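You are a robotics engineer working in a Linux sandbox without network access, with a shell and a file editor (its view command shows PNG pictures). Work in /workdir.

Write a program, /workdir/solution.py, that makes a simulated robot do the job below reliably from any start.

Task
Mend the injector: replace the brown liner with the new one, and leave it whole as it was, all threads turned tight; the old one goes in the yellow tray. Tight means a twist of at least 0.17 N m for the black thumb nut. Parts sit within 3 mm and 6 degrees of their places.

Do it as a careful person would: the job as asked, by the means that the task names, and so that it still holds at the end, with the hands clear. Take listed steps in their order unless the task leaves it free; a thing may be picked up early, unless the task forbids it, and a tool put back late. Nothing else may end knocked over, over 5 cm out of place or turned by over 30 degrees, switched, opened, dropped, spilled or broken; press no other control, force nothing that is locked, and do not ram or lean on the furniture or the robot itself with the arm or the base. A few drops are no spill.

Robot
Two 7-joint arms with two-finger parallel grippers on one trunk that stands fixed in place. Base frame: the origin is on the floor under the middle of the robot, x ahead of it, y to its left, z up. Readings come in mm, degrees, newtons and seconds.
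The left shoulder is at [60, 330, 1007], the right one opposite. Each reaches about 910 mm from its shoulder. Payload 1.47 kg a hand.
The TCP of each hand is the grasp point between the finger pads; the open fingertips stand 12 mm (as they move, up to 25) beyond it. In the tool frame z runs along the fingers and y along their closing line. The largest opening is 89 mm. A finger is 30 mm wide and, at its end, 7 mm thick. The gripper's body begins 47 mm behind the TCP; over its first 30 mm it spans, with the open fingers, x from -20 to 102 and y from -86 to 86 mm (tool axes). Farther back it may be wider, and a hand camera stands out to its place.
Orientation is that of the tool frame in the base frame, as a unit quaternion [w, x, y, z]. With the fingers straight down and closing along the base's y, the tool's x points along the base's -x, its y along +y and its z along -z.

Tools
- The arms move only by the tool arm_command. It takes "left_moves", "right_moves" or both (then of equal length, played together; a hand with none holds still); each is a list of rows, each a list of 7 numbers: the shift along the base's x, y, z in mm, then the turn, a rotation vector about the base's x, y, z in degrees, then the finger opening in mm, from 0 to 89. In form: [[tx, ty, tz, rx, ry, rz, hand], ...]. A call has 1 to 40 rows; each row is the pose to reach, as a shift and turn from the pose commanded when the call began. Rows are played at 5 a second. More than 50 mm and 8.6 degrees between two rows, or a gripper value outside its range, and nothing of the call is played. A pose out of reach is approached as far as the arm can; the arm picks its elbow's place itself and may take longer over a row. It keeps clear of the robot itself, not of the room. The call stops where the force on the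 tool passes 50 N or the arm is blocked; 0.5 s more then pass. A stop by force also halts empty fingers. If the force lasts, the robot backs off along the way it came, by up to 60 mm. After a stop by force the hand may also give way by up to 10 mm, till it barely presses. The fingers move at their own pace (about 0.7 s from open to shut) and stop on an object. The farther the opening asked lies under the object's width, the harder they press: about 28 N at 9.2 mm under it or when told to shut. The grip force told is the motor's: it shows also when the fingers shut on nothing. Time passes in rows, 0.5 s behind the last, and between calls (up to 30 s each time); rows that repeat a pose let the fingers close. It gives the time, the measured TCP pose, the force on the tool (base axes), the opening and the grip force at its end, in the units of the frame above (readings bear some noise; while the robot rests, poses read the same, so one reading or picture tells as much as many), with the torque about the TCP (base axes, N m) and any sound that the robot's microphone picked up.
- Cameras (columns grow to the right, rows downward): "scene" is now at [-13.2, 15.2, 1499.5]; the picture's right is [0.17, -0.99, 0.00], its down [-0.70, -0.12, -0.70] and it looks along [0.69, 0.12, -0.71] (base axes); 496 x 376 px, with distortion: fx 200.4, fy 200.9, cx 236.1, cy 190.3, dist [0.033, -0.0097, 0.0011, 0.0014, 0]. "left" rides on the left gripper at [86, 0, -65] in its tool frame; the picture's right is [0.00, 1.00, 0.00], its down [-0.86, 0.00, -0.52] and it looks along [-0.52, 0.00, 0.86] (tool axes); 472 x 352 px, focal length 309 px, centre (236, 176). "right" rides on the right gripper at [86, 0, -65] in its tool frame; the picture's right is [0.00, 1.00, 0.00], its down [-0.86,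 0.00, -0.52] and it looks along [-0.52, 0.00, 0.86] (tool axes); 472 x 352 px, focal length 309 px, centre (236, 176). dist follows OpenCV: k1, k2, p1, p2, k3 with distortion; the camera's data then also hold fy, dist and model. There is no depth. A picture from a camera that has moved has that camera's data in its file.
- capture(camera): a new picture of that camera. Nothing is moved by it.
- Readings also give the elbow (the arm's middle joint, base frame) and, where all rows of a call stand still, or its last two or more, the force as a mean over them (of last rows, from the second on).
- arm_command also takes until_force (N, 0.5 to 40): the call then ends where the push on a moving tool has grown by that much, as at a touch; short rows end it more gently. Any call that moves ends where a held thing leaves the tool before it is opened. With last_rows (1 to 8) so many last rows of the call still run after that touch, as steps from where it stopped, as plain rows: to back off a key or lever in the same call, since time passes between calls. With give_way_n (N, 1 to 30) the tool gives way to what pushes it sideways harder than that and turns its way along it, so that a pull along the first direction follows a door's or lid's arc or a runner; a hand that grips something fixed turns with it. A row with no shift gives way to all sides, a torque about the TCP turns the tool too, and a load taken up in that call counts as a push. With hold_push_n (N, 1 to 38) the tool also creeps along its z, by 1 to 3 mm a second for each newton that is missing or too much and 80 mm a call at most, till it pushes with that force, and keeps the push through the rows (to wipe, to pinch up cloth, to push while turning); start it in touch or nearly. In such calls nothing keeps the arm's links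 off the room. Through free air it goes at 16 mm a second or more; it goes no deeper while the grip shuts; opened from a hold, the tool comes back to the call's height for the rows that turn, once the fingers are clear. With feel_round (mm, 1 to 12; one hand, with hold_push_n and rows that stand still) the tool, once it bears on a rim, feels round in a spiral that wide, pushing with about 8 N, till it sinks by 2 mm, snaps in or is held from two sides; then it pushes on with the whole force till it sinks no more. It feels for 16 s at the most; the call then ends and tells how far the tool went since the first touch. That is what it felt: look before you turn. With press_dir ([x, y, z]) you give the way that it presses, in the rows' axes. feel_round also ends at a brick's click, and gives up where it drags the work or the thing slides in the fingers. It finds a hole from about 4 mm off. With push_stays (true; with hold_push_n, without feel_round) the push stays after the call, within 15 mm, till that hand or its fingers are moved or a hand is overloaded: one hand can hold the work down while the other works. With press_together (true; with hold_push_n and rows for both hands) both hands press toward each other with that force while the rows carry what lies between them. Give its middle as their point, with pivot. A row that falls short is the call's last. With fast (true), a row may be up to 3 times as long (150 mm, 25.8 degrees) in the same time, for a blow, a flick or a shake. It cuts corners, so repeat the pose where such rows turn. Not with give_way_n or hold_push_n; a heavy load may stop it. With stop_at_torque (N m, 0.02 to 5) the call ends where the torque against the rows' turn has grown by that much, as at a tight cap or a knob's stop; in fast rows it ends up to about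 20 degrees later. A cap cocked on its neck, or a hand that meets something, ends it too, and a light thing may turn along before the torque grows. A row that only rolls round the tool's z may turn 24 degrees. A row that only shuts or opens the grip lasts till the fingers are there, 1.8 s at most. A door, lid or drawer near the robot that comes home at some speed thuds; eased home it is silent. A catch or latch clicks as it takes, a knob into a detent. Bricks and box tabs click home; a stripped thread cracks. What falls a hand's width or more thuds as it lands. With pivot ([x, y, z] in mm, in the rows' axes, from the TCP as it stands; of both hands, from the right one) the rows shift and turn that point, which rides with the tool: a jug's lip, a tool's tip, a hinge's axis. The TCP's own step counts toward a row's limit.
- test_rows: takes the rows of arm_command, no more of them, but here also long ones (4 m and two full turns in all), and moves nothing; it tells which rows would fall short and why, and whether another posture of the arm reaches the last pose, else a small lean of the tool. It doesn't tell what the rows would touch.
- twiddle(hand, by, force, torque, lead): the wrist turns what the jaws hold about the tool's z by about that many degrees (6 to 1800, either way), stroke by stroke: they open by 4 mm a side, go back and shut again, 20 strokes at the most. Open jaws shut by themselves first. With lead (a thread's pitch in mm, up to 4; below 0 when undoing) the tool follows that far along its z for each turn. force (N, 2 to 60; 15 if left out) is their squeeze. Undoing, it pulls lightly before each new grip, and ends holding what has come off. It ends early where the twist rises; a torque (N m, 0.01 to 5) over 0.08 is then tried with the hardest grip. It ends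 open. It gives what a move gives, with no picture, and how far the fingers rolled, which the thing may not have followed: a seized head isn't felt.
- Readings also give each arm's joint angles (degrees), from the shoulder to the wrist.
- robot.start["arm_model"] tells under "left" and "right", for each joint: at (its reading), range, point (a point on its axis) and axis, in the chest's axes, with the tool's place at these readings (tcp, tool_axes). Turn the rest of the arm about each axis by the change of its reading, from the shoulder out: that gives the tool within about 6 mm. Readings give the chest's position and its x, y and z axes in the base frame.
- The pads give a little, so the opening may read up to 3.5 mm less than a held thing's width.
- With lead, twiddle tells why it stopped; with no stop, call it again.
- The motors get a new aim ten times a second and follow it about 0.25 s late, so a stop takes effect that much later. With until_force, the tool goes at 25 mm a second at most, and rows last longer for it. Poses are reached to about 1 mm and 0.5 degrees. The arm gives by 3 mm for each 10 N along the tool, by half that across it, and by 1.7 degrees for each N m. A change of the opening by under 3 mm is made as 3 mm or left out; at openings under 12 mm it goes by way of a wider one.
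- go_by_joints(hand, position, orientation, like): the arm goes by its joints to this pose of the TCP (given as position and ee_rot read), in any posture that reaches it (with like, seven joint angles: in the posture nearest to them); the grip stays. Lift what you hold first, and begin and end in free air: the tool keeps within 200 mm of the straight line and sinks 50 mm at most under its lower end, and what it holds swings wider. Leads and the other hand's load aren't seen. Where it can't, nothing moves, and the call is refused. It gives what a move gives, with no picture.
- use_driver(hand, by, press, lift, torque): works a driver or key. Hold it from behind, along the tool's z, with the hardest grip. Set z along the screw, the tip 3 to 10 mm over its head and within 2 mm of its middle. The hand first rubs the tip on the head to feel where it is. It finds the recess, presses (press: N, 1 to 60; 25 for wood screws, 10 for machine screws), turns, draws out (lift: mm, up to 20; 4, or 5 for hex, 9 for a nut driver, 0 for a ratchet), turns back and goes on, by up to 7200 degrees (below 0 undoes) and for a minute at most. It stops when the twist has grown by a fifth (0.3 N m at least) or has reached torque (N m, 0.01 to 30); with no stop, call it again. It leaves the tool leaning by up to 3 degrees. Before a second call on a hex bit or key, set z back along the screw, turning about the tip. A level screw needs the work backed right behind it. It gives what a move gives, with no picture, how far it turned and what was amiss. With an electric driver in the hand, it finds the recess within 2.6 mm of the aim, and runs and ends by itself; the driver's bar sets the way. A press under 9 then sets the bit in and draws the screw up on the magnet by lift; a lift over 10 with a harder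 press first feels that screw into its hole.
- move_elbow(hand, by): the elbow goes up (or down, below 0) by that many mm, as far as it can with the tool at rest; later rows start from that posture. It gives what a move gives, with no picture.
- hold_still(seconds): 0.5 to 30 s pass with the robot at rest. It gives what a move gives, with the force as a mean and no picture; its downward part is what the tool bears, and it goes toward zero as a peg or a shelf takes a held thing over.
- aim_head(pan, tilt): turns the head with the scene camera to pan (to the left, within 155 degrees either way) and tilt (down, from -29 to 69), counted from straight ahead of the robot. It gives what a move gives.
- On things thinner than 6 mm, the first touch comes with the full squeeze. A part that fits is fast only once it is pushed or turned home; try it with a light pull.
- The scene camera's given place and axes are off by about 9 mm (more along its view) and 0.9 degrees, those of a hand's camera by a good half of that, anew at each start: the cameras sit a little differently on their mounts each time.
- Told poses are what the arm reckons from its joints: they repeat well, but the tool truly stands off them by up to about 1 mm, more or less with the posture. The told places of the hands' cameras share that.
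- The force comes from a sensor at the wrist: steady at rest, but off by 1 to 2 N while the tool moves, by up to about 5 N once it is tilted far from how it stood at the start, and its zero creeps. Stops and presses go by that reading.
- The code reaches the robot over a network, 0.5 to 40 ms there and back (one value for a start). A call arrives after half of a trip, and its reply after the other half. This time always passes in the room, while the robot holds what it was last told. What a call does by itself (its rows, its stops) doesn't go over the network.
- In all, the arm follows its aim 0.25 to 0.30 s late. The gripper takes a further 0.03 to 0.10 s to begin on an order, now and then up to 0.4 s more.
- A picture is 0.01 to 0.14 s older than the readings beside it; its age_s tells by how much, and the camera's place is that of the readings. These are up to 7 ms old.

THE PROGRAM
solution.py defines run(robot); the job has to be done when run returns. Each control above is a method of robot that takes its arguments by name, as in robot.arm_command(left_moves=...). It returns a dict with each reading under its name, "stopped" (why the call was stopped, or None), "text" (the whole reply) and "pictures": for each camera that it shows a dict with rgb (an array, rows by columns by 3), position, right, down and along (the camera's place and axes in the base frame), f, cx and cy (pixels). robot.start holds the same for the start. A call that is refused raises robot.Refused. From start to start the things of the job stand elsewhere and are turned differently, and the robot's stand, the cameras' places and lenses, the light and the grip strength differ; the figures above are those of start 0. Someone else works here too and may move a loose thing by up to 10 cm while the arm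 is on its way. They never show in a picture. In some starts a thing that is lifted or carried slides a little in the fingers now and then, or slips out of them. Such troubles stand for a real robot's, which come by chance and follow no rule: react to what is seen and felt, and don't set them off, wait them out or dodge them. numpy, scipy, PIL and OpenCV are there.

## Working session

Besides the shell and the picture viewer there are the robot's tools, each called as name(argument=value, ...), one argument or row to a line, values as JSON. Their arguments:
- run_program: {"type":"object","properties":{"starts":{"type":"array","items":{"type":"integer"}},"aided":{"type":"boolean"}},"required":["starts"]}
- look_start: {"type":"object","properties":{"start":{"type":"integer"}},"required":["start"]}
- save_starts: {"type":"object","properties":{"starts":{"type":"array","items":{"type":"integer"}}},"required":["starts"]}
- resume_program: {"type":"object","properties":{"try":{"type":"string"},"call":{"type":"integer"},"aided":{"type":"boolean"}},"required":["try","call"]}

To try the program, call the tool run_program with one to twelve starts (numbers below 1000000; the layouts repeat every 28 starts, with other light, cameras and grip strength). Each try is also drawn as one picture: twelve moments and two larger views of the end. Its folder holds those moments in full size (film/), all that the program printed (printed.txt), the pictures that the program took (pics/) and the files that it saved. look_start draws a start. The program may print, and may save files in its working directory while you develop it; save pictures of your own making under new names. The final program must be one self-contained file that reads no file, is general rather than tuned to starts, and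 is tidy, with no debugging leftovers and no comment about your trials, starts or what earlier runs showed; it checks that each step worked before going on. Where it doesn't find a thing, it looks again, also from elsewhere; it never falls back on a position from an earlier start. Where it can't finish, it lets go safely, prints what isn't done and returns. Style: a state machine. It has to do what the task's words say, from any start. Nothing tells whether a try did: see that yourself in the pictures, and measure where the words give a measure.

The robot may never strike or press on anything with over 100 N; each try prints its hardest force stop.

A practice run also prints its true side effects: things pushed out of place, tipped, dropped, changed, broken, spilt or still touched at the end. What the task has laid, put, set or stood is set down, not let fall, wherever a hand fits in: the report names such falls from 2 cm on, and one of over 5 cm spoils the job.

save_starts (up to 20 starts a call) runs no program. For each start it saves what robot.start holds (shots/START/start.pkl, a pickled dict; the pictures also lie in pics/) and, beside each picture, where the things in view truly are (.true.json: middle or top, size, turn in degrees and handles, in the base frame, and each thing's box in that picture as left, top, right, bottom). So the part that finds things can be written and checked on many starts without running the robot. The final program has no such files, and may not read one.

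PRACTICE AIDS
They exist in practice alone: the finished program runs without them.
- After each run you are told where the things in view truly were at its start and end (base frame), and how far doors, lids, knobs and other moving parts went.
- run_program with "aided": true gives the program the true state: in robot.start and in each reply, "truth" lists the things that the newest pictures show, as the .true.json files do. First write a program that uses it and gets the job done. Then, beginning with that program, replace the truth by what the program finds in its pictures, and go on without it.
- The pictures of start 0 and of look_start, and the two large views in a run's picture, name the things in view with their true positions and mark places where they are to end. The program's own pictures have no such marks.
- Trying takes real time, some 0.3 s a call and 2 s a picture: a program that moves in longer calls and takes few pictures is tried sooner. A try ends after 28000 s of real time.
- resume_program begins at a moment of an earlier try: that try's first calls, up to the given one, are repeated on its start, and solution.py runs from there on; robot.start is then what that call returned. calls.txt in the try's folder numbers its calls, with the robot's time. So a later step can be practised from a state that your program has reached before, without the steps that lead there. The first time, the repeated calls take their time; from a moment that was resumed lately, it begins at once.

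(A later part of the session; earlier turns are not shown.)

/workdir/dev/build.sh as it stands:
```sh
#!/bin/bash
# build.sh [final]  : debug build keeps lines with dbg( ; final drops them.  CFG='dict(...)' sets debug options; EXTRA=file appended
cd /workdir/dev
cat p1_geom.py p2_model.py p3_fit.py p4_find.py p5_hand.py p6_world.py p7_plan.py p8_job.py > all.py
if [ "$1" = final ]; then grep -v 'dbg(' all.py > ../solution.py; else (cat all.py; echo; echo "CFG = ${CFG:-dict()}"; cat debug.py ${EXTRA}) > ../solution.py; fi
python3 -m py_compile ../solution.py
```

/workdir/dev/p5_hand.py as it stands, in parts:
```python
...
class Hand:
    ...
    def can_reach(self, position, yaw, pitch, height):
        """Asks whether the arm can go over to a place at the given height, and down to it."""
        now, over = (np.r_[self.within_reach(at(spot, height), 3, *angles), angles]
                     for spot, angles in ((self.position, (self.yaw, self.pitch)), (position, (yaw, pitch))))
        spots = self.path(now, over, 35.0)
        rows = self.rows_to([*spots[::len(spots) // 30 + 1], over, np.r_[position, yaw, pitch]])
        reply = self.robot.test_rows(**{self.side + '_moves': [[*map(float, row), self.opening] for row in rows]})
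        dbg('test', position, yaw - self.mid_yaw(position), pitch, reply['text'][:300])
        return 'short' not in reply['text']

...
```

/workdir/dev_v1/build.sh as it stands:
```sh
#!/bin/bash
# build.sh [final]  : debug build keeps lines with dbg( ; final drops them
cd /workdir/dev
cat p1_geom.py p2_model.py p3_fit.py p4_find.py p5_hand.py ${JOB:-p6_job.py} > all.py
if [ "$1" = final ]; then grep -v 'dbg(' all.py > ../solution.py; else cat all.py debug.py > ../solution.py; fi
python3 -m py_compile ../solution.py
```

```bash
cd /workdir/dev; sed -n 270,500p p8_job.py; cat debug.py off.py x_drop.py
```

```text
        world.sight_injector(hand.look())
        height = BENCH + nut.seat[2, 3] + 8.5 + fingertip(nut.width)
        self.reach_down(at(world.pose_of(nut)[:3, 3], height))
        return height

    def stroke(self, nut, degrees, **options):
        """Grips a nut and turns it. Tells whether it turned all the way."""
        whole = self.hand.roll(degrees, opening=nut.width - 10, **options)
        self.hand.check_grip(nut.width)
        self.hand.holding = False
        return whole

    def wind_back(self, nut, way, height):
        hand = self.hand
        hand.roll(hand.mid_yaw(hand.position) - way * STROKE / 2 - hand.yaw, opening=nut.opening, rise=height - hand.position[2])

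    def unscrew(self):
        """Turns a nut back, stroke by stroke, till a light pull lifts it."""
        hand, world, nut = self.hand, self.world, self.part
        height = self.reach_nut(nut, 1)
        for stroke in range(14):
            self.stroke(nut, STROKE)
            if not hand.touch(4 * UP, 3.0, 1.0):
                dbg('off after', stroke + 1)
                nut.thread = 'off'
                self.hold(nut, shift(z=4) @ world.pose_of(nut), 0.0, True)
                self.lift(14)
                return self.decide
            self.wind_back(nut, 1, height)
        raise Trouble(f"{nut.name} doesn't come off")

    def screw(self):
        """Runs a nut down till it is snug."""
        nut = self.part
        height = self.reach_nut(nut, -1)
        for stroke in range(12):
            if not self.stroke(nut, -STROKE, rise=-0.8, stop_at_torque=SNUG):
                dbg('snug after', stroke + 1)
                self.hand.open_to(nut.opening)
                nut.thread = 'snug'
                self.confirm(nut)
                return self.decide
            self.wind_back(nut, -1, height)
        raise Trouble(f"{nut.name} doesn't run down")

    def tighten(self):
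        """Turns a snug nut on in small steps till the twist at the resting wrist is well over what is asked."""
        hand, nut = self.hand, self.part
        self.reach_nut(nut, -1)
        nut.thread = 'on'
        hand.play([[0] * 6] * 3)
        zero = hand.twist
        self.stroke(nut, 0)
        for turned in np.arange(5, STROKE, 5):
            hand.roll(-5)
            dbg('twist', turned, hand.twist - zero)
            if hand.twist - zero > TIGHT + (0.1 if turned < 120 else 0.05):
                hand.open_to(nut.opening)
                nut.thread = 'tight'
                self.confirm(nut)
                return self.decide
        raise Trouble(f"{nut.name} doesn't get tight")

    # ---- carrying parts

    def hold(self, part, pose, lean, square):
        """Notes how a part sits in the shut fingers."""
        self.hand.check_grip(part.width)
        part.pose, part.place, part.lean, part.square = inverse(self.hand.pose) @ pose, 'hand', lean, square
        gripped = apply(part.pose, np.mean(part.span) * UP)
        part.pose = shift(y=-gripped[1]) @ part.pose
        dbg('held', gripped, self.hand.width, lean, square)

    def take(self):
        """Looks at a part, grips it and lifts it free."""
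        hand, world, part = self.hand, self.world, self.part
        hand.open_to(part.opening)
        spot, plain = world.pose_of(part)[:3, 3], part.place != 'astray'
        if part.place == 'injector':
            self.travel(spot, hand.easy_yaw(spot, yaw_of(world.injector), 180))
            world.sight_injector(hand.look())
        elif plain:
            pose, share = world.sight_part(part, self.look_round(spot, HOVER, 2), part.pose, [8, 8, 0, 0, 0, 10 * (part is world.head)])
            if share < 0.6:
                raise Trouble(f"{part.name} isn't where it was")
            part.pose = pose
        pose = world.pose_of(part)
        grasp = self.planner.grasp(part, pose, plain)
        if not grasp:
            raise Trouble(f'the hand has no way to grip {part.name}')
        position, yaw, pitch, lean, stands = grasp
        self.travel(position, yaw, pitch)
        self.reach_down(position)
        hand.grip(part.width)
        if part.reversible and (stance(position, yaw, lean) @ inverse(stance(position, yaw, pitch)) @ pose)[2, 2] < 0:
            pose = part.turned_over(pose)
        top = HOLDER_TOP if part.place == 'holder' else part.rim if pose[2, 3] > BENCH + 14 else 0.0
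        self.hold(part, pose, lean, stands and (part is world.new or plain and not pitch))
        self.lift(max(8.0, BENCH + top + 6 - pose[2, 3]))
        return self.decide

    def park(self):
        """Sets the held part down on the bench."""
        hand, world, part = self.hand, self.world, self.part
        position, yaw, pitch = self.planner.parking(part)
        self.travel(position, yaw, pitch)
        short = self.sink(position - 5 * UP, 20, 1.5)
        dbg('short', short)
        if not 0 < short < 18:
            world.room[np.linalg.norm(Plan.GRID - at(position, 0), axis=2) < 50] = 0
            raise Trouble(f"{part.name} didn't come to rest on the bench")
        if not part.square:
            hand.slide(UP)
        self.let_go(part, 'bench' if part.square and short < 8 else 'lost')
        part.pose = shift(*at(part.pose[:3, 3], BENCH)) @ turn(z=yaw_of(part.pose))
        self.rise()
        return self.decide

    def discard(self):
        """Lays the old liner in the tray, and looks whether it lies there."""
        hand, world, part = self.hand, self.world, self.part
        for _ in range(2):
            choice = self.planner.discarding(part)
            if not choice:
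                raise Trouble('the hand has no way to the tray')
            self.travel(*choice)
            world.sight_tray(hand.look())
        short = self.sink(choice[0] - 8 * UP, 24, 1.5)
        dbg('short', short)
        if short > 20:
            raise Trouble(f'{part.name} met something over the tray')
        hand.slide(2.5 * UP)
        self.let_go(part, 'tray')
        hand.move_to(hand.position + 25 * UP, 4.0, 5.0)
        self.rise()
        hand.open_to(80)
        picture = hand.look()
        world.sight_tray(picture)
        floor = apply(world.tray, np.stack(np.meshgrid(np.arange(-58, 59), np.arange(-48, 49), TRAY_FLOOR + 3), -1)[:, :, 0])
        area = Plan([picture]).presence(part.colour, floor).sum()
        dbg('brown', area)
        if area < 0.4 * part.width * LINER_LENGTH:
            raise Trouble(f"{part.name} isn't seen in the tray")
        return self.decide

    def fit(self):
        """Puts the held part in its place on the injector."""
        hand, world, part = self.hand, self.world, self.part
        for attempt in range(4):
            self.line_up(part, 12, attempt == 0)
            picture = hand.look()
            world.sight_injector(picture)
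            self.sight_held(part, picture)
            self.line_up(part, 6)
            seat = world.injector @ world.seat_of(part)
            depth = BENCH + part.rim - seat[2, 3]
            self.sink(hand.position + (seat[2, 3] - 4 - world.pose_of(part)[2, 3]) * UP, 40)
            dbg('gap', world.pose_of(part)[2, 3] - seat[2, 3], hand.reading('ft_force'))
            if attempt and world.pose_of(part)[2, 3] - seat[2, 3] > depth - 3:
                self.feel_in()
            gap = world.pose_of(part)[2, 3] - seat[2, 3]
            if gap < min(depth / 2, DROP + 5):
                self.let_go(part, 'injector')
                hand.move_to(hand.position + 12 * UP, 4.0, 5.0)
                self.confirm(part)
                return self.decide
            self.lift(BENCH + part.rim + 6 - world.pose_of(part)[2, 3])
        part.square = False
        raise Trouble(f"{part.name} doesn't go into its place")

    def sight_held(self, part, picture):
        """Corrects from a picture how a part sits in the fingers, where it may have slid."""
        hand, world = self.hand, self.world
        pose = world.pose_of(part)
        frame = shift(*apply(pose, np.mean(part.span) * UP)) @ turn(z=hand.yaw)
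        pose, share = world.sight_part(part, [picture], pose, [0.7, 0.5, 3, 0, 0, 3 * (part is world.head)], (8, 5, 3, 2), frame)
        if share > 0.6:
            part.pose = inverse(hand.pose) @ pose

    def line_up(self, part, gap, from_afar=False):
        """Holds a part with this gap over its place on the injector."""
        hand, world = self.hand, self.world
        yaw = self.planner.fitting_yaw(part) if from_afar or not part.lean else hand.yaw
        position = apply(world.injector, at(part.seat[:3, 3], part.rim + gap)) - (stance([0, 0, 0], yaw, part.lean) @ part.pose)[:3, 3]
        if from_afar:
            self.travel(position, yaw, part.lean)
        hand.go(position, yaw, part.lean, within=1.5 if gap > 6 else 0.4)

    def feel_in(self):
        """Feels round for the hole with the part resting on its rim."""
        self.hand.play([[0] * 6] * 5, hold_push_n=5.0, feel_round=4.0, press_dir=[0.0, 0.0, -1.0])
        dbg('felt', self.hand.reply['stopped'])

    # ---- ending

    def finish(self):
        """Slides the injector back if it was pulled nearer, looks it over once more and takes the hand away."""
        world = self.world
        if length(self.pulled) > 15:
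            self.slide_injector(-self.pulled)
        pictures = self.look_round(world.injector[:3, 3], HOVER, 2)
        world.sight_injector(*pictures)
        for self.part in (world.head, *world.nuts):
            if not world.is_seated(self.part, pictures):
                raise Trouble(f"{self.part.name} isn't seen in its place")
        self.part = None
        self.travel(np.array(SURVEY[0][0], float), 90)
        return self.report

    def give_up(self):
        """Sets down what the hand holds and takes the hand away."""
        self.part = self.world.first('hand')
        if self.hand.holding and self.part:
            self.park()
        self.hand.open_to(max(self.hand.opening, min(self.hand.width + 10, 89)))
        if self.world.room is not None:
            self.travel(np.array(SURVEY[0][0], float), 90)
        return self.report

    def report(self):
        world = self.world
        undone = [f'{part.name} is not in its place' for part in world.parts if part.place != ('tray' if part is world.old else 'injector')]
        undone += [f'{nut.name} has not been tightened' for nut in world.nuts if nut.thread != 'tight']
        print('Not done: ' + '; '.join(undone) + '.' if undone else 'The injector is mended.')


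def run(robot):
    job = Job(robot)
    job.run(job.prepare)


# ======== development logging, checkpoints and made-up drops
import pickle as _pickle, time as _time, builtins as _builtins, glob as _glob
np.set_printoptions(precision=1, suppress=True, linewidth=250)
_LOG = []
_LAST = {}
_LOGF = open('log.txt', 'w')
_look = Hand.look
def _logged_look(self):
    p = _look(self)
    job = _LAST.get('job'); w = job.world
    _LOG.append(1)
    known = dict(injector=w.injector, tray=w.tray, holder=w.holder, parts=[(q.place, q.pose, q.thread) for q in w.parts], part=w.parts.index(job.part) if job.part else None)
    _pickle.dump(dict(data=_LAST['pic'], tool=p.tool, width=self.width, mount=self.mount, truth=_LAST.get('truth'), clock=self.reply['clock'], tag=_LAST.get('tag'), state=_LAST.get('state'), known=known), open('v%03d.pkl' % (len(_LOG) - 1), 'wb'))
    return p
Hand.look = _logged_look
class _Spy:
    def __init__(s, robot):
        s.r = robot; s.start = robot.start; s.Refused = robot.Refused; s.f = open('trace.txt', 'w'); s.n = 0
    def __getattr__(s, name):
        def call(**kw):
            if name == 'arm_command' and _LAST.get('drop'): kw = _LAST['drop'](s, kw)
            s.n += 1
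            r = getattr(s.r, name)(**kw)
            if name == 'capture':
                _LAST['pic'] = r['pictures'][kw['camera']]; _LAST['truth'] = r.get('truth')
                s.f.write('%d capture %s v%03d\n' % (s.n, kw['camera'], len(_LOG)))
            elif 'clock' in r and 'left_position' in r:
                rows = kw.get('left_moves')
                arg = ('%dx%s' % (len(rows), np.round(rows[-1], 1)) if rows else '') + ''.join(' %s=%s' % (k, v) for k, v in kw.items() if not k.endswith('_moves') and k not in ('like', 'orientation'))
                ex = ' | '.join(l for l in r['text'].split('\n') if not l.startswith(('clock', 'left_', 'right_', 'chest', 'head pan', 'left joints', 'right joints')))
                s.f.write('%d %.1f %s %s -> %s w%.1f g%.0f F%s T%s J%s %s\n' % (s.n, r['clock'], name[:3], arg, r['left_position'], r['left_width'], r['left_grasp_force'], r['left_ft_force'], r['left_ft_torque'], [round(j) for j in r['left_joint angles']], ex[:260]))
                _LAST['clock'] = r['clock']
            _LAST['n'] = s.n
            s.f.flush()
            return r
        return call
def _state_of(job):
    h, w = job.hand, job.world
    return dict(hand={k: v for k, v in vars(h).items() if k not in ('robot', 'reply')}, reply={k: v for k, v in h.reply.items() if k not in ('pictures', 'truth')},
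                world={k: v for k, v in vars(w).items() if k in ('injector', 'holder', 'tray', 'room', 'margin', 'back')},
                parts=[{k: v for k, v in vars(p).items() if k in ('place', 'pose', 'thread', 'lean', 'square')} for p in w.parts],
                job=dict(focus=job.focus, pulled=job.pulled, troubles=job.troubles), n=_LAST.get('n', 0))
def _restore(robot, d):
    job = Job.__new__(Job); h = Hand.__new__(Hand); vars(h).update(d['hand']); h.robot = robot; h.reply = d['reply']
    job.robot, job.hand, job.world, job.part = robot, h, World(h), None
    job.planner = Planner(h, job.world); vars(job.world).update(d['world']); vars(job).update(d['job'])
    for p, q in zip(job.world.parts, d['parts']): vars(p).update(q)
    return job
def dbg(*a):
    if a[0] == '==':
        job = a[-1]; a = a[:-1]; _LAST['job'] = job; _LAST['state'] = a[1]
        if a[1] == 'decide':
            _pickle.dump(_state_of(job), open('ck%04d.pkl' % _LAST.get('n', 0), 'wb'))
            return
        _plan_drop(job, a[1])
    _builtins.print('[%d %.0fs v%d]' % (_LAST.get('n', 0), _LAST.get('clock', 0), len(_LOG) - 1), *[round(float(x), 2) if isinstance(x, (float, np.floating)) else x for x in a], file=_LOGF, flush=True)
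def print(*a):
    dbg('!!', *a); _builtins.print('[%d]' % _LAST.get('n', 0), *a)
_RNG = None
def _plan_drop(job, state):
    """Opens the fingers for a moment somewhere in a carry, to practise what follows a slip."""
    _LAST['drop'] = None
    wanted = _LAST.setdefault('wanted', None)
    if wanted is None:
        wanted = _LAST['wanted'] = list(CFG.get('drops', []))
        if CFG.get('random'):
            options = CFG.get('options', [(k, 'park') for k in range(4)] + [(4, 'discard')] + [(k, 'fit') for k in (0, 1, 2, 3, 5)])
            wanted += [options[i] for i in _RNG.choice(len(options), CFG['random'], replace=False)]
    key = (job.world.parts.index(job.part), state) if job.part else None
    if key not in wanted: return
    wanted.remove(key)
    left = [int(_RNG.integers(*CFG.get('rows', (1, 22))))]
    def hook(spy, kw):
        rows = kw['left_moves']
        if not job.hand.holding: return kw
        if len(rows) < left[0]:
            left[0] -= len(rows); return kw
        _LAST['drop'] = None
        k = max(left[0] - 1, 0)
        rows = rows[:k] + [r[:6] + [job.part.width + 6] for r in (rows[k:] + rows[-1:] * 3)[:3]]
        dbg('DROP', job.part.name, k)
        spy.n += 1
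        spy.r.arm_command(left_moves=rows)
        return dict(left_moves=[[0.0] * 6 + [job.hand.opening]] * 3)
    _LAST['drop'] = hook
def run(robot):
    global _RNG
    t = _time.time(); spy = _Spy(robot)
    _RNG = np.random.default_rng([CFG.get('salt', 0), int(abs(sum(robot.start.get('left_position', [0])) * 10))])
    try:
        if CFG.get('resume'):
            d = _pickle.load(open(CFG['resume'], 'rb')); job = _restore(spy, d); spy.n = _LAST['n'] = d['n']
            job.run(job.decide)
        else:
            job = Job(spy); job.run(job.prepare)
    finally: _builtins.print('real time %.0f s' % (_time.time() - t))
def dbg(*a): print(*a)
import pickle,glob,sys,time
for f in('p1_geom','p2_model','p3_fit','p4_find','p5_hand','p6_world','p7_plan','p8_job'): exec(open(f'/workdir/dev/{f}.py').read())
np.set_printoptions(precision=2,suppress=True,linewidth=170)
def load(f,mount=None):
    d=pickle.load(open(f,'rb')); p=Picture(d['data']); p.tool=d['tool']; p.mount=d['mount'] if mount is None else mount
    p.pose=p.tool@p.mount; p.fingers=placed(finger_shape(d['width'],1.5),p.tool); p.truth=[t for t in d['truth'] or [] if 'centre' in t]; p.width=d['width']; return p
def true(p,name):
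    return [t for t in p.truth or [] if t['name']==name]
def draw(p,scene,sc=3,crop=None):
    im=cv2.resize(p.rgb.astype('u1'),None,fx=sc,fy=sc,interpolation=cv2.INTER_CUBIC)
    for pr,pose in scene:
        eye=apply(inverse(pose),p.pose[:3,3]); pts,_=pr.silhouette(eye,1.5)
        top=np.vstack([np.linspace(a,b,max(2,int(length(a-b)/2))) for a,b in zip(pr.outline,np.roll(pr.outline,1,0))])
        pts=np.vstack([pts,np.c_[top,np.full(len(top),pr.high)]])
        for u,v in (p.project(apply(pose,pts))+0.5)*sc-0.5: cv2.circle(im,(int(round(u)),int(round(v))),1 if sc>4 else 0,(255,0,255),-1)
    if crop: im=im[crop[1]*sc:crop[3]*sc,crop[0]*sc:crop[2]*sc]
    return im
def save(ims,cols,name='/tmp/a.png'):
    while len(ims)%cols: ims.append(ims[0]*0)
    cv2.imwrite(name,np.vstack([np.hstack(ims[i:i+cols]) for i in range(0,len(ims),cols)])[...,::-1])
WHOLE=BODY+moved(HEAD,0,76)+moved(NUT,45,86)+moved(NUT,-45,86)


# data run: every part is dropped once on its way and only photographed
_NAMES = ['black thumb nut', 'black thumb nut', 'injector head', 'graphite seal ring', 'brown liner', 'new liner']
_GONE = []
def _search(self):
    hand, world = self.hand, self.world
    self.part = part = world.first('lost')
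    if not part: raise Hopeless('not a drop')
    k = world.parts.index(part)
    hand.open_to(80)
    self.travel(at(hand.position, LOOKOUT), hand.yaw)
    _LAST['tag'] = ('high', k); seen = {}
    way = self.look_round
    truths = []
    look = hand.look
    def look2():
        p = look(); truths.extend(t for t in _LAST['truth'] or [] if t['name'] == _NAMES[k] and 'centre' in t); return p
    hand.look = look2
    self.look_round(self.focus, LOOKOUT)
    del hand.look
    if k < 2 and False:
        other = world.parts[1 - k]
        avoid = [world.pose_of(other)[:3, 3]] if other.pose is not None or other.place == 'injector' else []
        truths = [t for t in truths if all(apart(t['centre'], a) > 14 for a in avoid)]
    if truths:
        t = truths[-1]; spot = np.array(t['centre'])
        local = apply(inverse(world.injector), spot)
        print('LANDED', part.name, 'from', self.focus.round(), 'at', spot, 'local', local.round(), 'tilt', t['tilt'], 'yaw', t['yaw'], 'went', round(apart(spot, self.focus)))
        if spot[2] > 740:
            _LAST['tag'] = ('close', k)
            self.look_round(spot, max(HOVER + 10 * (spot[2] > 830), spot[2] + 70))
            _LAST['tag'] = ('oblique', k)
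            for off in (-135, -45, 45, 135):
                yaw = hand.mid_yaw(spot) + off
                p = at(spot - 75 * heading(yaw), max(HOVER + 10, spot[2] + 70)); p[0] = min(p[0], world.back - 65)
                self.travel(p, yaw); hand.look()
        part.pose = shift(*spot)
        if spot[2] > 800 and k < 5:
            if apart(spot, world.injector[:3, 3]) > 2 or t['tilt'] > 3: raise Hopeless('on top')
            part.place = 'injector'; _LAST['wanted'].append((k, 'discard' if k == 4 else 'park')); _LAST['tag'] = None
            return self.decide
    else:
        print('LANDED', part.name, 'from', self.focus.round(), 'unseen')
    _LAST['tag'] = None
    part.place = 'tray'
    if k == 5: raise Hopeless('end')
    return self.decide
_search.__name__ = 'search'
Job.search = _search
```

```bash
cd /workdir; grep -h ' test ' runs/016_start*/log.txt | cut -c1-260 | head -20; ls runs/016_start0 | head -30; cat runs/016_start0/log.txt | cut -c1-220 | head -80
```

```text
[181 364s v39] test [669.4 249.6 858. ] -92.91 30.0 every row is in reach
[187 379s v39] test [683.9  31.3 783.8] 0.01 -45.0 every row is in reach
[184 353s v39] test [589.5 224.8 858. ] -51.97 30.0 every row is in reach
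[192 369s v39] test [575.4 -23.9 783.7] 47.3 -45.0 every row is in reach
[182 355s v39] test [515.9  65.7 858. ] -79.35 30.0 every row is in reach
[188 370s v39] test [ 506.5 -186.4  784.2] 15.76 -45.0 every row is in reach
[182 355s v39] test [598.4  64.5 858. ] -100.68 30.0 every row is in reach
[188 370s v39] test [ 593.  -180.4  784. ] 31.39 -45.0 every row is in reach
[180 344s v39] test [671.9 122.6 858. ] -104.99 30.0 every row is in reach
[186 358s v39] test [711.8 -81.  783.5] 0.0 -45.0 every row is in reach
[181 353s v39] test [637.1 208.3 858. ] -50.34 30.0 every row is in reach
[187 368s v39] test [545.4 -71.7 784.1] 15.84 -45.0 every row is in reach
[191 372s v40] test [544.6 -68.9 784.1] 15.84 -45.0 every row is in reach
[187 360s v39] test [566.   78.4 858. ] -56.75 30.0 every row is in reach
[193 375s v39] test [ 611.5 -123.7  783.9] 15.74 -45.0 every row is in reach
[178 345s v39] test [604.2  79.3 858. ] -96.79 30.0 every row is in reach
[187 364s v39] test [ 601.6 -161.9  783.3] -0.01 -45.0 every row is in reach
[179 349s v39] test [575.2  79.9 858. ] 50.87 30.0 every row is in reach
[185 365s v39] test [ 606.7 -174.9  783.3] 31.38 -45.0 every row is in reach
[185 364s v39] test [576.1 118.8 858. ] -46.9 30.0 every row is in reach
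calls.txt
ck0024.pkl
ck0053.pkl
ck0060.pkl
ck0092.pkl
ck0100.pkl
ck0107.pkl
ck0138.pkl
ck0146.pkl
ck0176.pkl
ck0186.pkl
ck0217.pkl
ck0227.pkl
film
film.png
log.txt
pics
printed.txt
solution.py
trace.txt
v000.pkl
v001.pkl
v002.pkl
v003.pkl
v004.pkl
v005.pkl
v006.pkl
v007.pkl
v008.pkl
v009.pkl
[0 0s v-1] == prepare None
[2 8s v-1] == survey None
[8 13s v2] slab 0.61
[24 29s v10] calibration [-1.8  2.7 12.  -0.5 -0.3 -0.  -2.2  1.3  3.8] [92.2 95.7 96.  88.9 89.5 92.6 91.6 93.3 90.5 90.5 92. ]
[24 29s v10] injector [670.3 250.2 750. ] 79.77 tray 0.81 [716.  16. 750.] holder 0.73 [742. 424. 750.]
[24 29s v10] == unscrew the first thumb nut
[27 37s v11] the injector [0.1 0.3 0.1] 0.81 185
[52 111s v11] off after 8
[52 111s v11] held [ 0.2 -0.4 14.5] 24.5 0.0 True
[53 113s v11] == park the first thumb nut
[53 113s v11] choice 25.37 [650.1 379.8 777.8] 297.34 0.0
[58 126s v11] short 6.35
[60 129s v11] == unscrew the second thumb nut
[63 137s v12] the injector [ 0.3 -0.2 -0.1] 0.94 214
[91 220s v12] off after 9
[91 220s v12] held [-0.6  0.5 14.5] 24.0 0.0 True
[92 222s v12] == park the second thumb nut
[92 222s v12] choice 27.14 [650.2 129.4 777.8] 116.28 0.0
[98 240s v12] short 5.84
[100 243s v12] == take the head
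[103 246s v13] the injector [ 0.6  0.7 -0.1] 0.87 211
[103 246s v13] choice 212.6 [669.7 251.2 862.7] 79.62 0.0 0.0 True
[106 252s v13] held [-0.4  0.3 13.9] 22.8 0.0 True
[107 255s v13] == park the head
[107 255s v13] choice 27.96 [650.2 480.4 786.5] 239.26 0.0
[108 258s v13] DROP the head 14
[110 264s v13] !! park: it slipped out of the fingers
[110 264s v13] == recover the head
[111 265s v13] == search the head
[121 277s v17] !! LANDED the head from [654. 446. 901.] at [647. 417. 768.] local [159.  52.  18.] tilt 0 yaw 33.0 went 30
[138 301s v25] == take the seal ring
[142 310s v26] the injector [-0.  -0.2 -0.1] 0.92 208
[142 310s v26] choice 200.51 [669.8 251.1 852.7] 79.52 0.0 0.0 True
[145 318s v26] held [ 0.3 -0.1 22.2] 15.2 0.0 True
[146 320s v26] == park the seal ring
[146 320s v26] choice 32.53 [709.8 120.1 776.5] 162.1 0.0
[147 322s v26] DROP the seal ring 3
[149 325s v26] !! park: it slipped out of the fingers
[149 325s v26] == recover the seal ring
[150 327s v26] == search the seal ring
[160 338s v30] !! LANDED the seal ring from [692. 180. 901.] at [721. 221. 766.] local [-20. -56.  16.] tilt 0 yaw 25.0 went 50
[176 356s v38] == take the brown liner
[180 364s v39] the injector [0.2 0.1 0.1] 0.91 179
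[181 364s v39] test [669.4 249.6 858. ] -92.91 30.0 every row is in reach
[181 364s v39] choice 38.4 [669.4 249.6 858. ] 79.57 30.0 -45.0 False
[185 373s v39] held [12.  -0.2 24.3] 6.0 -45.0 False
[186 379s v39] == discard the brown liner
[187 379s v39] test [683.9  31.3 783.8] 0.01 -45.0 every row is in reach
[187 379s v39] choice 13.11 [683.9  31.3 783.8] 154.42 -45.0
[188 380s v39] DROP the brown liner 7
[190 384s v39] !! discard: it slipped out of the fingers
[190 384s v39] == recover the brown liner
[191 385s v39] == search the brown liner
[201 397s v43] !! LANDED the brown liner from [679.  94. 955.] at [652. 152. 753.] local [-101.   -1.    3.] tilt 90 yaw 44.0 went 65
[217 415s v51] == take the new liner
[222 421s v53] the new liner holder [ 1.2  0.7 -0.   0.  -0.  -0. ] 0.8 115
[222 421s v53] choice 170.88 [743.2 424.7 841.7] 105.0 0.0 -0.0 True
[226 430s v53] held [-0.1  0.1 22.6] 6.0 -0.0 True
[227 434s v53] == fit the new liner
[228 435s v53] DROP the new liner 6
[230 439s v53] !! fit: it slipped out of the fingers
[230 439s v53] == recover the new liner
[231 440s v53] == search the new liner
[241 450s v57] !! LANDED the new liner from [670. 252. 951.] at [559. 113. 753.] local [-156.   84.    3.] tilt 90 yaw 46.0 went 178
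[257 468s v65] !! search: end
[257 468s v65] == give_up the new liner
[260 476s v65] == report None
[260 476s v65] !! Not done: the first thumb nut is not in its place; the second thumb nut is not in its place; the head is not in its place; the seal ring is not in its place; the new liner is not in its place; the first
```

```bash
cd /workdir/dev; sed -i "s/return 'short' not in reply\['text'\]/return 'every row is in reach' in reply['text']/" p5_hand.py; ./build.sh; echo ok
```

```text
ok
```

run_program(
  starts=[0,2,5,9,14,20,24,11],
  aided=true,
)

```text
start 0: the program ran to its end; ended at 844 s after 425 calls; force stops 0; side effects: none; picture: runs/017_start0/film.png
truly, at the start (base frame, mm): injector body middle [670.0, 250.0, 799.0], turned -100.0 degrees; new liner middle [742.0, 424.0, 793.0], turned -76.0 degrees; injector head middle [670.0, 250.0, 844.0], turned -100.0 degrees; black thumb nut middle [678.0, 294.0, 846.0], turned -100.0 degrees; black thumb nut middle [662.0, 206.0, 846.0], turned -100.0 degrees; split scrap top [714.0, 18.0, 754.0], turned -89.0 degrees; yellow tray middle [714.0, 18.0, 762.0], turned -89.0 degrees; liner holder middle [742.0, 424.0, 767.0], turned -76.0 degrees
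truly, at the end (base frame, mm): injector body middle [670.0, 250.0, 799.0], turned -100.0 degrees; injector head middle [670.0, 250.0, 844.0], turned -101.0 degrees; black thumb nut middle [679.0, 294.0, 846.0], turned 4.0 degrees; black thumb nut middle [662.0, 206.0, 846.0], turned -61.0 degrees; split scrap top [714.0, 18.0, 754.0], turned -89.0 degrees
[217] take: the fingers shut to 12.8 mm instead of 23.0
[425] The injector is mended.
real time 527 s

start 2: the program ran to its end; ended at 779 s after 395 calls; force stops 0; side effects: none; picture: runs/017_start2/film.png
truly, at the start (base frame, mm): injector body middle [733.0, 204.0, 799.0], turned -91.0 degrees; new liner middle [681.0, 358.0, 793.0], turned -94.0 degrees; injector head middle [733.0, 204.0, 844.0], turned -91.0 degrees; black thumb nut middle [733.0, 249.0, 846.0], turned -91.0 degrees; black thumb nut middle [732.0, 159.0, 846.0], turned -91.0 degrees; split scrap top [645.0, -85.0, 754.0], turned -84.0 degrees; yellow tray middle [645.0, -85.0, 762.0], turned -84.0 degrees
truly, at the end (base frame, mm): injector body middle [732.0, 204.0, 799.0], turned -91.0 degrees; injector head middle [733.0, 203.0, 844.0], turned -91.0 degrees; black thumb nut middle [733.0, 249.0, 846.0], turned -98.0 degrees; black thumb nut middle [731.0, 159.0, 846.0], turned -155.0 degrees; brown liner middle [658.0, -90.0, 757.0], turned 70.0 degrees; split scrap top [646.0, -86.0, 754.0], turned -84.0 degrees; liner holder middle [681.0, 358.0, 767.0], turned -94.0 degrees
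[395] The injector is mended.
real time 487 s

start 5: the program ran to its end; ended at 775 s after 385 calls; force stops 0; side effects: none; picture: runs/017_start5/film.png
truly, at the start (base frame, mm): injector body middle [549.0, 16.0, 799.0], turned -120.0 degrees; new liner middle [631.0, 223.0, 793.0], turned -82.0 degrees; injector head middle [549.0, 16.0, 844.0], turned -120.0 degrees; black thumb nut middle [571.0, 55.0, 846.0], turned -120.0 degrees; black thumb nut middle [526.0, -23.0, 846.0], turned -120.0 degrees; split scrap top [642.0, -209.0, 754.0], turned -83.0 degrees; liner holder middle [631.0, 223.0, 767.0], turned -82.0 degrees; yellow tray middle [642.0, -209.0, 762.0], turned -83.0 degrees
truly, at the end (base frame, mm): injector body middle [551.0, 15.0, 799.0], turned -121.0 degrees; injector head middle [551.0, 15.0, 844.0], turned -121.0 degrees; black thumb nut middle [574.0, 54.0, 846.0], turned -110.0 degrees; black thumb nut middle [528.0, -23.0, 846.0], turned -87.0 degrees; split scrap top [642.0, -210.0, 754.0], turned -83.0 degrees; liner holder middle [631.0, 222.0, 767.0], turned -82.0 degrees
[385] The injector is mended.
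real time 488 s

start 9: the program ran to its end; ended at 740 s after 365 calls; force stops 0; side effects: none; picture: runs/017_start9/film.png
truly, at the start (base frame, mm): injector body middle [576.0, 119.0, 799.0], turned -69.0 degrees; new liner middle [670.0, 362.0, 793.0], turned -82.0 degrees; injector head middle [576.0, 119.0, 844.0], turned -69.0 degrees; black thumb nut middle [560.0, 161.0, 846.0], turned -69.0 degrees; black thumb nut middle [592.0, 77.0, 846.0], turned -69.0 degrees; split scrap top [626.0, -100.0, 754.0], turned -82.0 degrees; yellow tray middle [626.0, -100.0, 762.0], turned -82.0 degrees; liner holder middle [670.0, 362.0, 767.0], turned -82.0 degrees
truly, at the end (base frame, mm): injector body middle [575.0, 120.0, 799.0], turned -70.0 degrees; injector head middle [574.0, 120.0, 844.0], turned -69.0 degrees; black thumb nut middle [559.0, 162.0, 846.0], turned -24.0 degrees; black thumb nut middle [590.0, 77.0, 846.0], turned 69.0 degrees; brown liner middle [638.0, -103.0, 757.0], turned -96.0 degrees; split scrap top [626.0, -100.0, 754.0], turned -82.0 degrees; liner holder middle [670.0, 362.0, 767.0], turned -82.0 degrees
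[365] The injector is mended.
real time 429 s

start 14: the program ran to its end; ended at 903 s after 458 calls; force stops 0; side effects: none; picture: runs/017_start14/film.png
truly, at the start (base frame, mm): injector body middle [661.0, -52.0, 799.0], turned -78.0 degrees; new liner middle [704.0, 227.0, 793.0], turned -102.0 degrees; injector head middle [661.0, -52.0, 844.0], turned -78.0 degrees; black thumb nut middle [652.0, -8.0, 846.0], turned -78.0 degrees; black thumb nut middle [671.0, -96.0, 846.0], turned -78.0 degrees; split scrap top [750.0, -224.0, 754.0], turned -105.0 degrees; liner holder middle [704.0, 227.0, 767.0], turned -102.0 degrees
truly, at the end (base frame, mm): injector body middle [659.0, -51.0, 799.0], turned -78.0 degrees; injector head middle [660.0, -51.0, 844.0], turned -78.0 degrees; black thumb nut middle [650.0, -7.0, 846.0], turned -61.0 degrees; black thumb nut middle [669.0, -95.0, 846.0], turned -22.0 degrees; brown liner middle [761.0, -233.0, 757.0], turned 50.0 degrees; split scrap top [750.0, -224.0, 754.0], turned -105.0 degrees; liner holder middle [704.0, 227.0, 767.0], turned -102.0 degrees
truly, parts that move: vortex cup slides from 0 (shut) to 3 (open) mm: -0 at the start, -0 to -0 on the way, -0 at the end
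[252] take: the head isn't where it was
[458] The injector is mended.
real time 540 s

start 20: the program ran to its end; ended at 811 s after 416 calls; force stops 0; side effects: none; picture: runs/017_start20/film.png
truly, at the start (base frame, mm): injector body middle [695.0, 62.0, 799.0], turned -59.0 degrees; new liner middle [691.0, 269.0, 793.0], turned -89.0 degrees; injector head middle [695.0, 62.0, 844.0], turned -59.0 degrees; black thumb nut middle [672.0, 101.0, 846.0], turned -59.0 degrees; black thumb nut middle [718.0, 23.0, 846.0], turned -59.0 degrees; split scrap top [631.0, -173.0, 754.0], turned -99.0 degrees; liner holder middle [691.0, 269.0, 767.0], turned -89.0 degrees; yellow tray middle [631.0, -173.0, 762.0], turned -99.0 degrees
truly, at the end (base frame, mm): injector body middle [692.0, 64.0, 799.0], turned -58.0 degrees; injector head middle [692.0, 64.0, 844.0], turned -58.0 degrees; black thumb nut middle [669.0, 102.0, 846.0], turned 123.0 degrees; black thumb nut middle [716.0, 25.0, 846.0], turned 91.0 degrees; brown liner middle [642.0, -179.0, 757.0], turned 64.0 degrees; split scrap top [631.0, -173.0, 754.0], turned -99.0 degrees; liner holder middle [691.0, 269.0, 767.0], turned -89.0 degrees
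[416] The injector is mended.
real time 487 s

start 24: the program ran to its end; ended at 818 s after 411 calls; force stops 0; side effects: none; picture: runs/017_start24/film.png
truly, at the start (base frame, mm): injector body middle [688.0, 10.0, 799.0], turned -86.0 degrees; new liner middle [698.0, 275.0, 793.0], turned -113.0 degrees; injector head middle [688.0, 10.0, 844.0], turned -86.0 degrees; black thumb nut middle [685.0, 55.0, 846.0], turned -86.0 degrees; black thumb nut middle [691.0, -35.0, 846.0], turned -86.0 degrees; split scrap top [672.0, -156.0, 754.0], turned -84.0 degrees; yellow tray middle [672.0, -156.0, 762.0], turned -84.0 degrees; liner holder middle [698.0, 275.0, 767.0], turned -113.0 degrees
truly, at the end (base frame, mm): injector body middle [685.0, 10.0, 799.0], turned -86.0 degrees; injector head middle [685.0, 11.0, 844.0], turned -86.0 degrees; black thumb nut middle [682.0, 55.0, 846.0], turned 36.0 degrees; black thumb nut middle [688.0, -35.0, 846.0], turned -62.0 degrees; brown liner middle [686.0, -154.0, 757.0], turned 95.0 degrees; split scrap top [672.0, -157.0, 754.0], turned -84.0 degrees; liner holder middle [698.0, 275.0, 767.0], turned -113.0 degrees
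[411] The injector is mended.
real time 521 s

start 11: the program ran to its end; ended at 825 s after 413 calls; force stops 0; side effects: none; picture: runs/017_start11/film.png
truly, at the start (base frame, mm): injector body middle [651.0, 209.0, 799.0], turned -142.0 degrees; new liner middle [671.0, 353.0, 793.0], turned -90.0 degrees; injector head middle [651.0, 209.0, 844.0], turned -142.0 degrees; black thumb nut middle [686.0, 237.0, 846.0], turned -142.0 degrees; black thumb nut middle [615.0, 182.0, 846.0], turned -142.0 degrees; split scrap top [683.0, -38.0, 754.0], turned -75.0 degrees; liner holder middle [671.0, 353.0, 767.0], turned -90.0 degrees; yellow tray middle [683.0, -38.0, 762.0], turned -75.0 degrees
truly, at the end (base frame, mm): injector body middle [650.0, 209.0, 799.0], turned -143.0 degrees; injector head middle [651.0, 209.0, 844.0], turned -143.0 degrees; black thumb nut middle [686.0, 236.0, 846.0], turned -85.0 degrees; black thumb nut middle [615.0, 182.0, 846.0], turned -2.0 degrees; split scrap top [684.0, -38.0, 754.0], turned -75.0 degrees; liner holder middle [671.0, 353.0, 767.0], turned -90.0 degrees
[213] fit: it slipped out of the fingers
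[413] The injector is mended.
real time 489 s
```

```bash
cd /workdir; sed -n '/== take the brown/,$p' runs/017_start0/log.txt | cut -c1-200 | grep -v 'the injector \[' 
```

```text
[131 310s v14] == take the brown liner
[135 314s v15] test [670.1 248.6 858. ] -92.49 30.0 every row is in reach
[135 314s v15] choice 38.4 [670.1 248.6 858. ] 79.91 30.0 -45.0 False
[139 323s v15] held [12.1 -0.3 24.7] 6.0 -45.0 False
[140 329s v15] == discard the brown liner
[141 329s v15] test [683.7  31.4 783.8] -0.0 -45.0 every row is in reach
[141 329s v15] choice 13.24 [683.7  31.4 783.8] 154.42 -45.0
[144 334s v16] the tray [-2.3  2.6  0.6] 0.87 110
[145 334s v16] test [681.4  34.  783.8] -0.0 -45.0 every row is in reach
[145 334s v16] choice 13.24 [681.4  34.  783.8] 154.53 -45.0
[147 335s v17] the tray [-0.2 -0.4 -0.1] 0.89 117
[150 345s v17] short 6.17
[156 352s v18] the tray [ 0.4 -0.2  0. ] 0.91 170
[156 352s v18] brown 819.64
[156 352s v18] == take the new liner
[161 359s v20] the new liner holder [ 0.2  0.2 -0.   0.   0.  -0. ] 0.77 111
[161 359s v20] choice 171.39 [742.2 424.2 841.7] 285.0 0.0 0.0 True
[166 369s v20] held [-0.1 -0.4 22.6] 6.0 0.0 True
[167 373s v20] == fit the new liner
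[172 382s v21] the new liner hand [ 0.3 -0.1  0.2  0.  -0.  -0. ] 0.95 59
[178 395s v21] gap 0.25 [-0.2 -0.3  0.8]
[182 399s v22] the new liner injector [-0.   0.1 -1.8 -0.  -0.  -0. ] 0.72 21
[182 399s v22] == take the seal ring
[187 404s v24] the seal ring bench [-0.2 -0.   0.  -0.   0.   0. ] 1.0 68
[187 404s v24] choice 170.0 [710.5 120.1 776.2] 146.8 0.0 0.0 True
[194 421s v24] held [-0.6 -0.3 21.9] 16.0 0.0 True
[195 422s v24] == fit the seal ring
[199 428s v25] the seal ring hand [ 0.2 -0.   0.3  0.   0.   0. ] 1.0 12
[204 437s v25] gap 0.21 [-0.6 -0.3  0.4]
[208 440s v26] the seal ring injector [ 0.1 -0.5  0.1  0.  -0.  -0. ] 1.0 30
[208 440s v26] == take the head
[213 446s v28] the head bench [-0.2  0.1  0.   0.  -0.   0. ] 0.72 361
[213 446s v28] choice 210.87 [650.6 480.4 786.7] 216.62 0.0 -0.0 True
[217 459s v28] !! take: the fingers shut to 12.8 mm instead of 23.0
[217 459s v28] == recover the head
[219 462s v28] == search the head
[229 474s v32] again injector 0.7 [1.6 4.  0. ] 0.15
[229 474s v32] again tray 0.3 [-37.9 540.    0. ] 55.45
[229 474s v32] again rod 0.25 [628. 280. 750.]
[229 474s v32] speck [696. 550. 774.] 0.58 -0.08
[237 485s v36] speck [696. 550. 766.] 0.54 -0.0
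[237 485s v36] the head lost [-0.2 -2.3 -1.3 -5.2  0.5 -1.4] 0.71 715
[237 485s v36] the head lost [ 1.3  5.5 -2.3  9.4 -3.1  3.4] 0.16 162
[237 485s v36] the head lost [-0.5  0.4  0.2 -2.8  0.3  0.7] 0.1 78
[237 485s v36] the head lost [-0.4  4.  -3.1  6.8  0.5 -1.2] 0.17 165
[237 485s v36] the head lost [ 0.3 -1.5 -1.5 -2.4 -0.6  0.8] 0.12 121
[237 485s v36] the head lost [ 1.3  2.3  0.6 -0.3 -1.  -1.1] 0.12 108
[237 485s v36] found the head bench [696.1 550.5 768.1] 0.0 0.0
[237 485s v36] == take the head
[242 497s v38] the head bench [ 0.1  0.1  0.   0.  -0.  -0. ] 0.77 387
[242 497s v38] choice 209.55 [696.1 550.3 786.7] 220.91 0.0 -0.0 True
[246 510s v38] held [-0.5  0.2 14.4] 22.8 -0.0 True
[247 512s v38] == fit the head
[251 519s v39] the head hand [-0.   0.2  0.6  0.  -0.   0.1] 0.65 77
[254 527s v39] gap 0.34 [ 0.1 -0.5  0.3]
[258 531s v40] the head injector [-0.2  0.   0.4  0.  -0.   0. ] 0.77 53
[258 531s v40] == take the first thumb nut
[263 536s v42] the first thumb nut bench [-0.3 -0.5 -0.  -0.   0.   0. ] 0.92 122
[263 536s v42] choice 174.88 [650.6 379.7 781.7] 275.67 0.0 -0.0 True
[267 547s v42] held [ 0.4 -0.4 18.6] 24.8 -0.0 True
[268 548s v42] == fit the first thumb nut
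[273 557s v43] the first thumb nut hand [ 0.2  0.1 -0.1  0.  -0.   0. ] 1.0 33
[278 565s v43] gap -0.28 [-0.2 -0.2  0.5]
[282 568s v44] the first thumb nut injector [-0.   0.  -0.2  0.  -0.  -0. ] 0.97 60
[282 568s v44] == screw the first thumb nut
[305 644s v45] snug after 9
[308 647s v46] the first thumb nut injector [-0.   0.  -0.4 -0.   0.   0. ] 0.86 54
[308 647s v46] == take the second thumb nut
[312 652s v48] the second thumb nut bench [ 0.3 -0.  -0.  -0.  -0.   0. ] 0.99 131
[312 652s v48] choice 174.86 [650.3 129.6 781.2] 72.42 0.0 0.0 True
[316 662s v48] held [ 0.5 -0.4 17.7] 24.8 0.0 True
[317 664s v48] == fit the second thumb nut
[321 668s v49] the second thumb nut hand [ 0.2  0.1  0.2  0.   0.  -0. ] 1.0 24
[326 675s v49] gap 0.12 [-0.1 -0.4  0.6]
[330 679s v50] the second thumb nut injector [-0.2  0.1  0.  -0.  -0.   0. ] 0.72 46
[330 679s v50] == screw the second thumb nut
[352 754s v51] snug after 9
[355 756s v52] the second thumb nut injector [-0.   0.1 -0.2 -0.   0.  -0. ] 0.95 61
[355 756s v52] == tighten the first thumb nut
[362 766s v53] twist 5.0 0.03
[363 768s v53] twist 10.0 0.12
[364 769s v53] twist 15.0 0.07
[365 770s v53] twist 20.0 0.02
[366 771s v53] twist 25.0 0.06
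[367 772s v53] twist 30.0 0.11
[368 773s v53] twist 35.0 0.23
[369 774s v53] twist 40.0 0.22
[370 776s v53] twist 45.0 0.23
[371 777s v53] twist 50.0 0.27
[372 778s v53] twist 55.0 0.17
[373 779s v53] twist 60.0 0.19
[374 780s v53] twist 65.0 0.12
[375 782s v53] twist 70.0 0.17
[376 783s v53] twist 75.0 0.04
[377 784s v53] twist 80.0 0.21
[378 785s v53] twist 85.0 0.22
[379 786s v53] twist 90.0 0.24
[380 787s v53] twist 95.0 0.08
[381 788s v53] twist 100.0 0.12
[382 790s v53] twist 105.0 0.0
[383 791s v53] twist 110.0 0.19
[384 792s v53] twist 115.0 0.25
[385 793s v53] twist 120.0 0.2
[386 794s v53] twist 125.0 0.19
[387 795s v53] twist 130.0 0.16
[388 796s v53] twist 135.0 0.03
[389 798s v53] twist 140.0 0.06
[390 799s v53] twist 145.0 0.25
[393 801s v54] the first thumb nut injector [ 0.1  0.  -0.2  0.   0.   0. ] 0.69 45
[393 801s v54] == tighten the second thumb nut
[400 814s v55] twist 5.0 0.05
[401 815s v55] twist 10.0 0.1
[402 816s v55] twist 15.0 0.13
[403 818s v55] twist 20.0 0.1
[404 819s v55] twist 25.0 0.12
[405 820s v55] twist 30.0 0.13
[406 821s v55] twist 35.0 0.16
[407 822s v55] twist 40.0 0.21
[408 823s v55] twist 45.0 0.24
[409 825s v55] twist 50.0 0.25
[410 826s v55] twist 55.0 0.23
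[411 827s v55] twist 60.0 0.17
[412 828s v55] twist 65.0 0.14
[413 829s v55] twist 70.0 0.1
[414 830s v55] twist 75.0 0.07
[415 832s v55] twist 80.0 0.23
[416 833s v55] twist 85.0 0.24
[417 834s v55] twist 90.0 0.28
[420 836s v56] the second thumb nut injector [ 0.  -0.3  0.1  0.  -0.  -0. ] 0.83 53
[420 836s v56] == finish None
[424 841s v58] the head injector [ 0.1  0.   0.4  0.   0.  -0. ] 0.65 83
[424 841s v58] the first thumb nut injector [ 0.1  0.  -0.1 -0.   0.  -0. ] 0.9 113
[424 841s v58] the second thumb nut injector [ 0.  -0.1 -0.   0.  -0.  -0. ] 0.71 89
[425 844s v58] == report None
[425 844s v58] !! The injector is mended.
```

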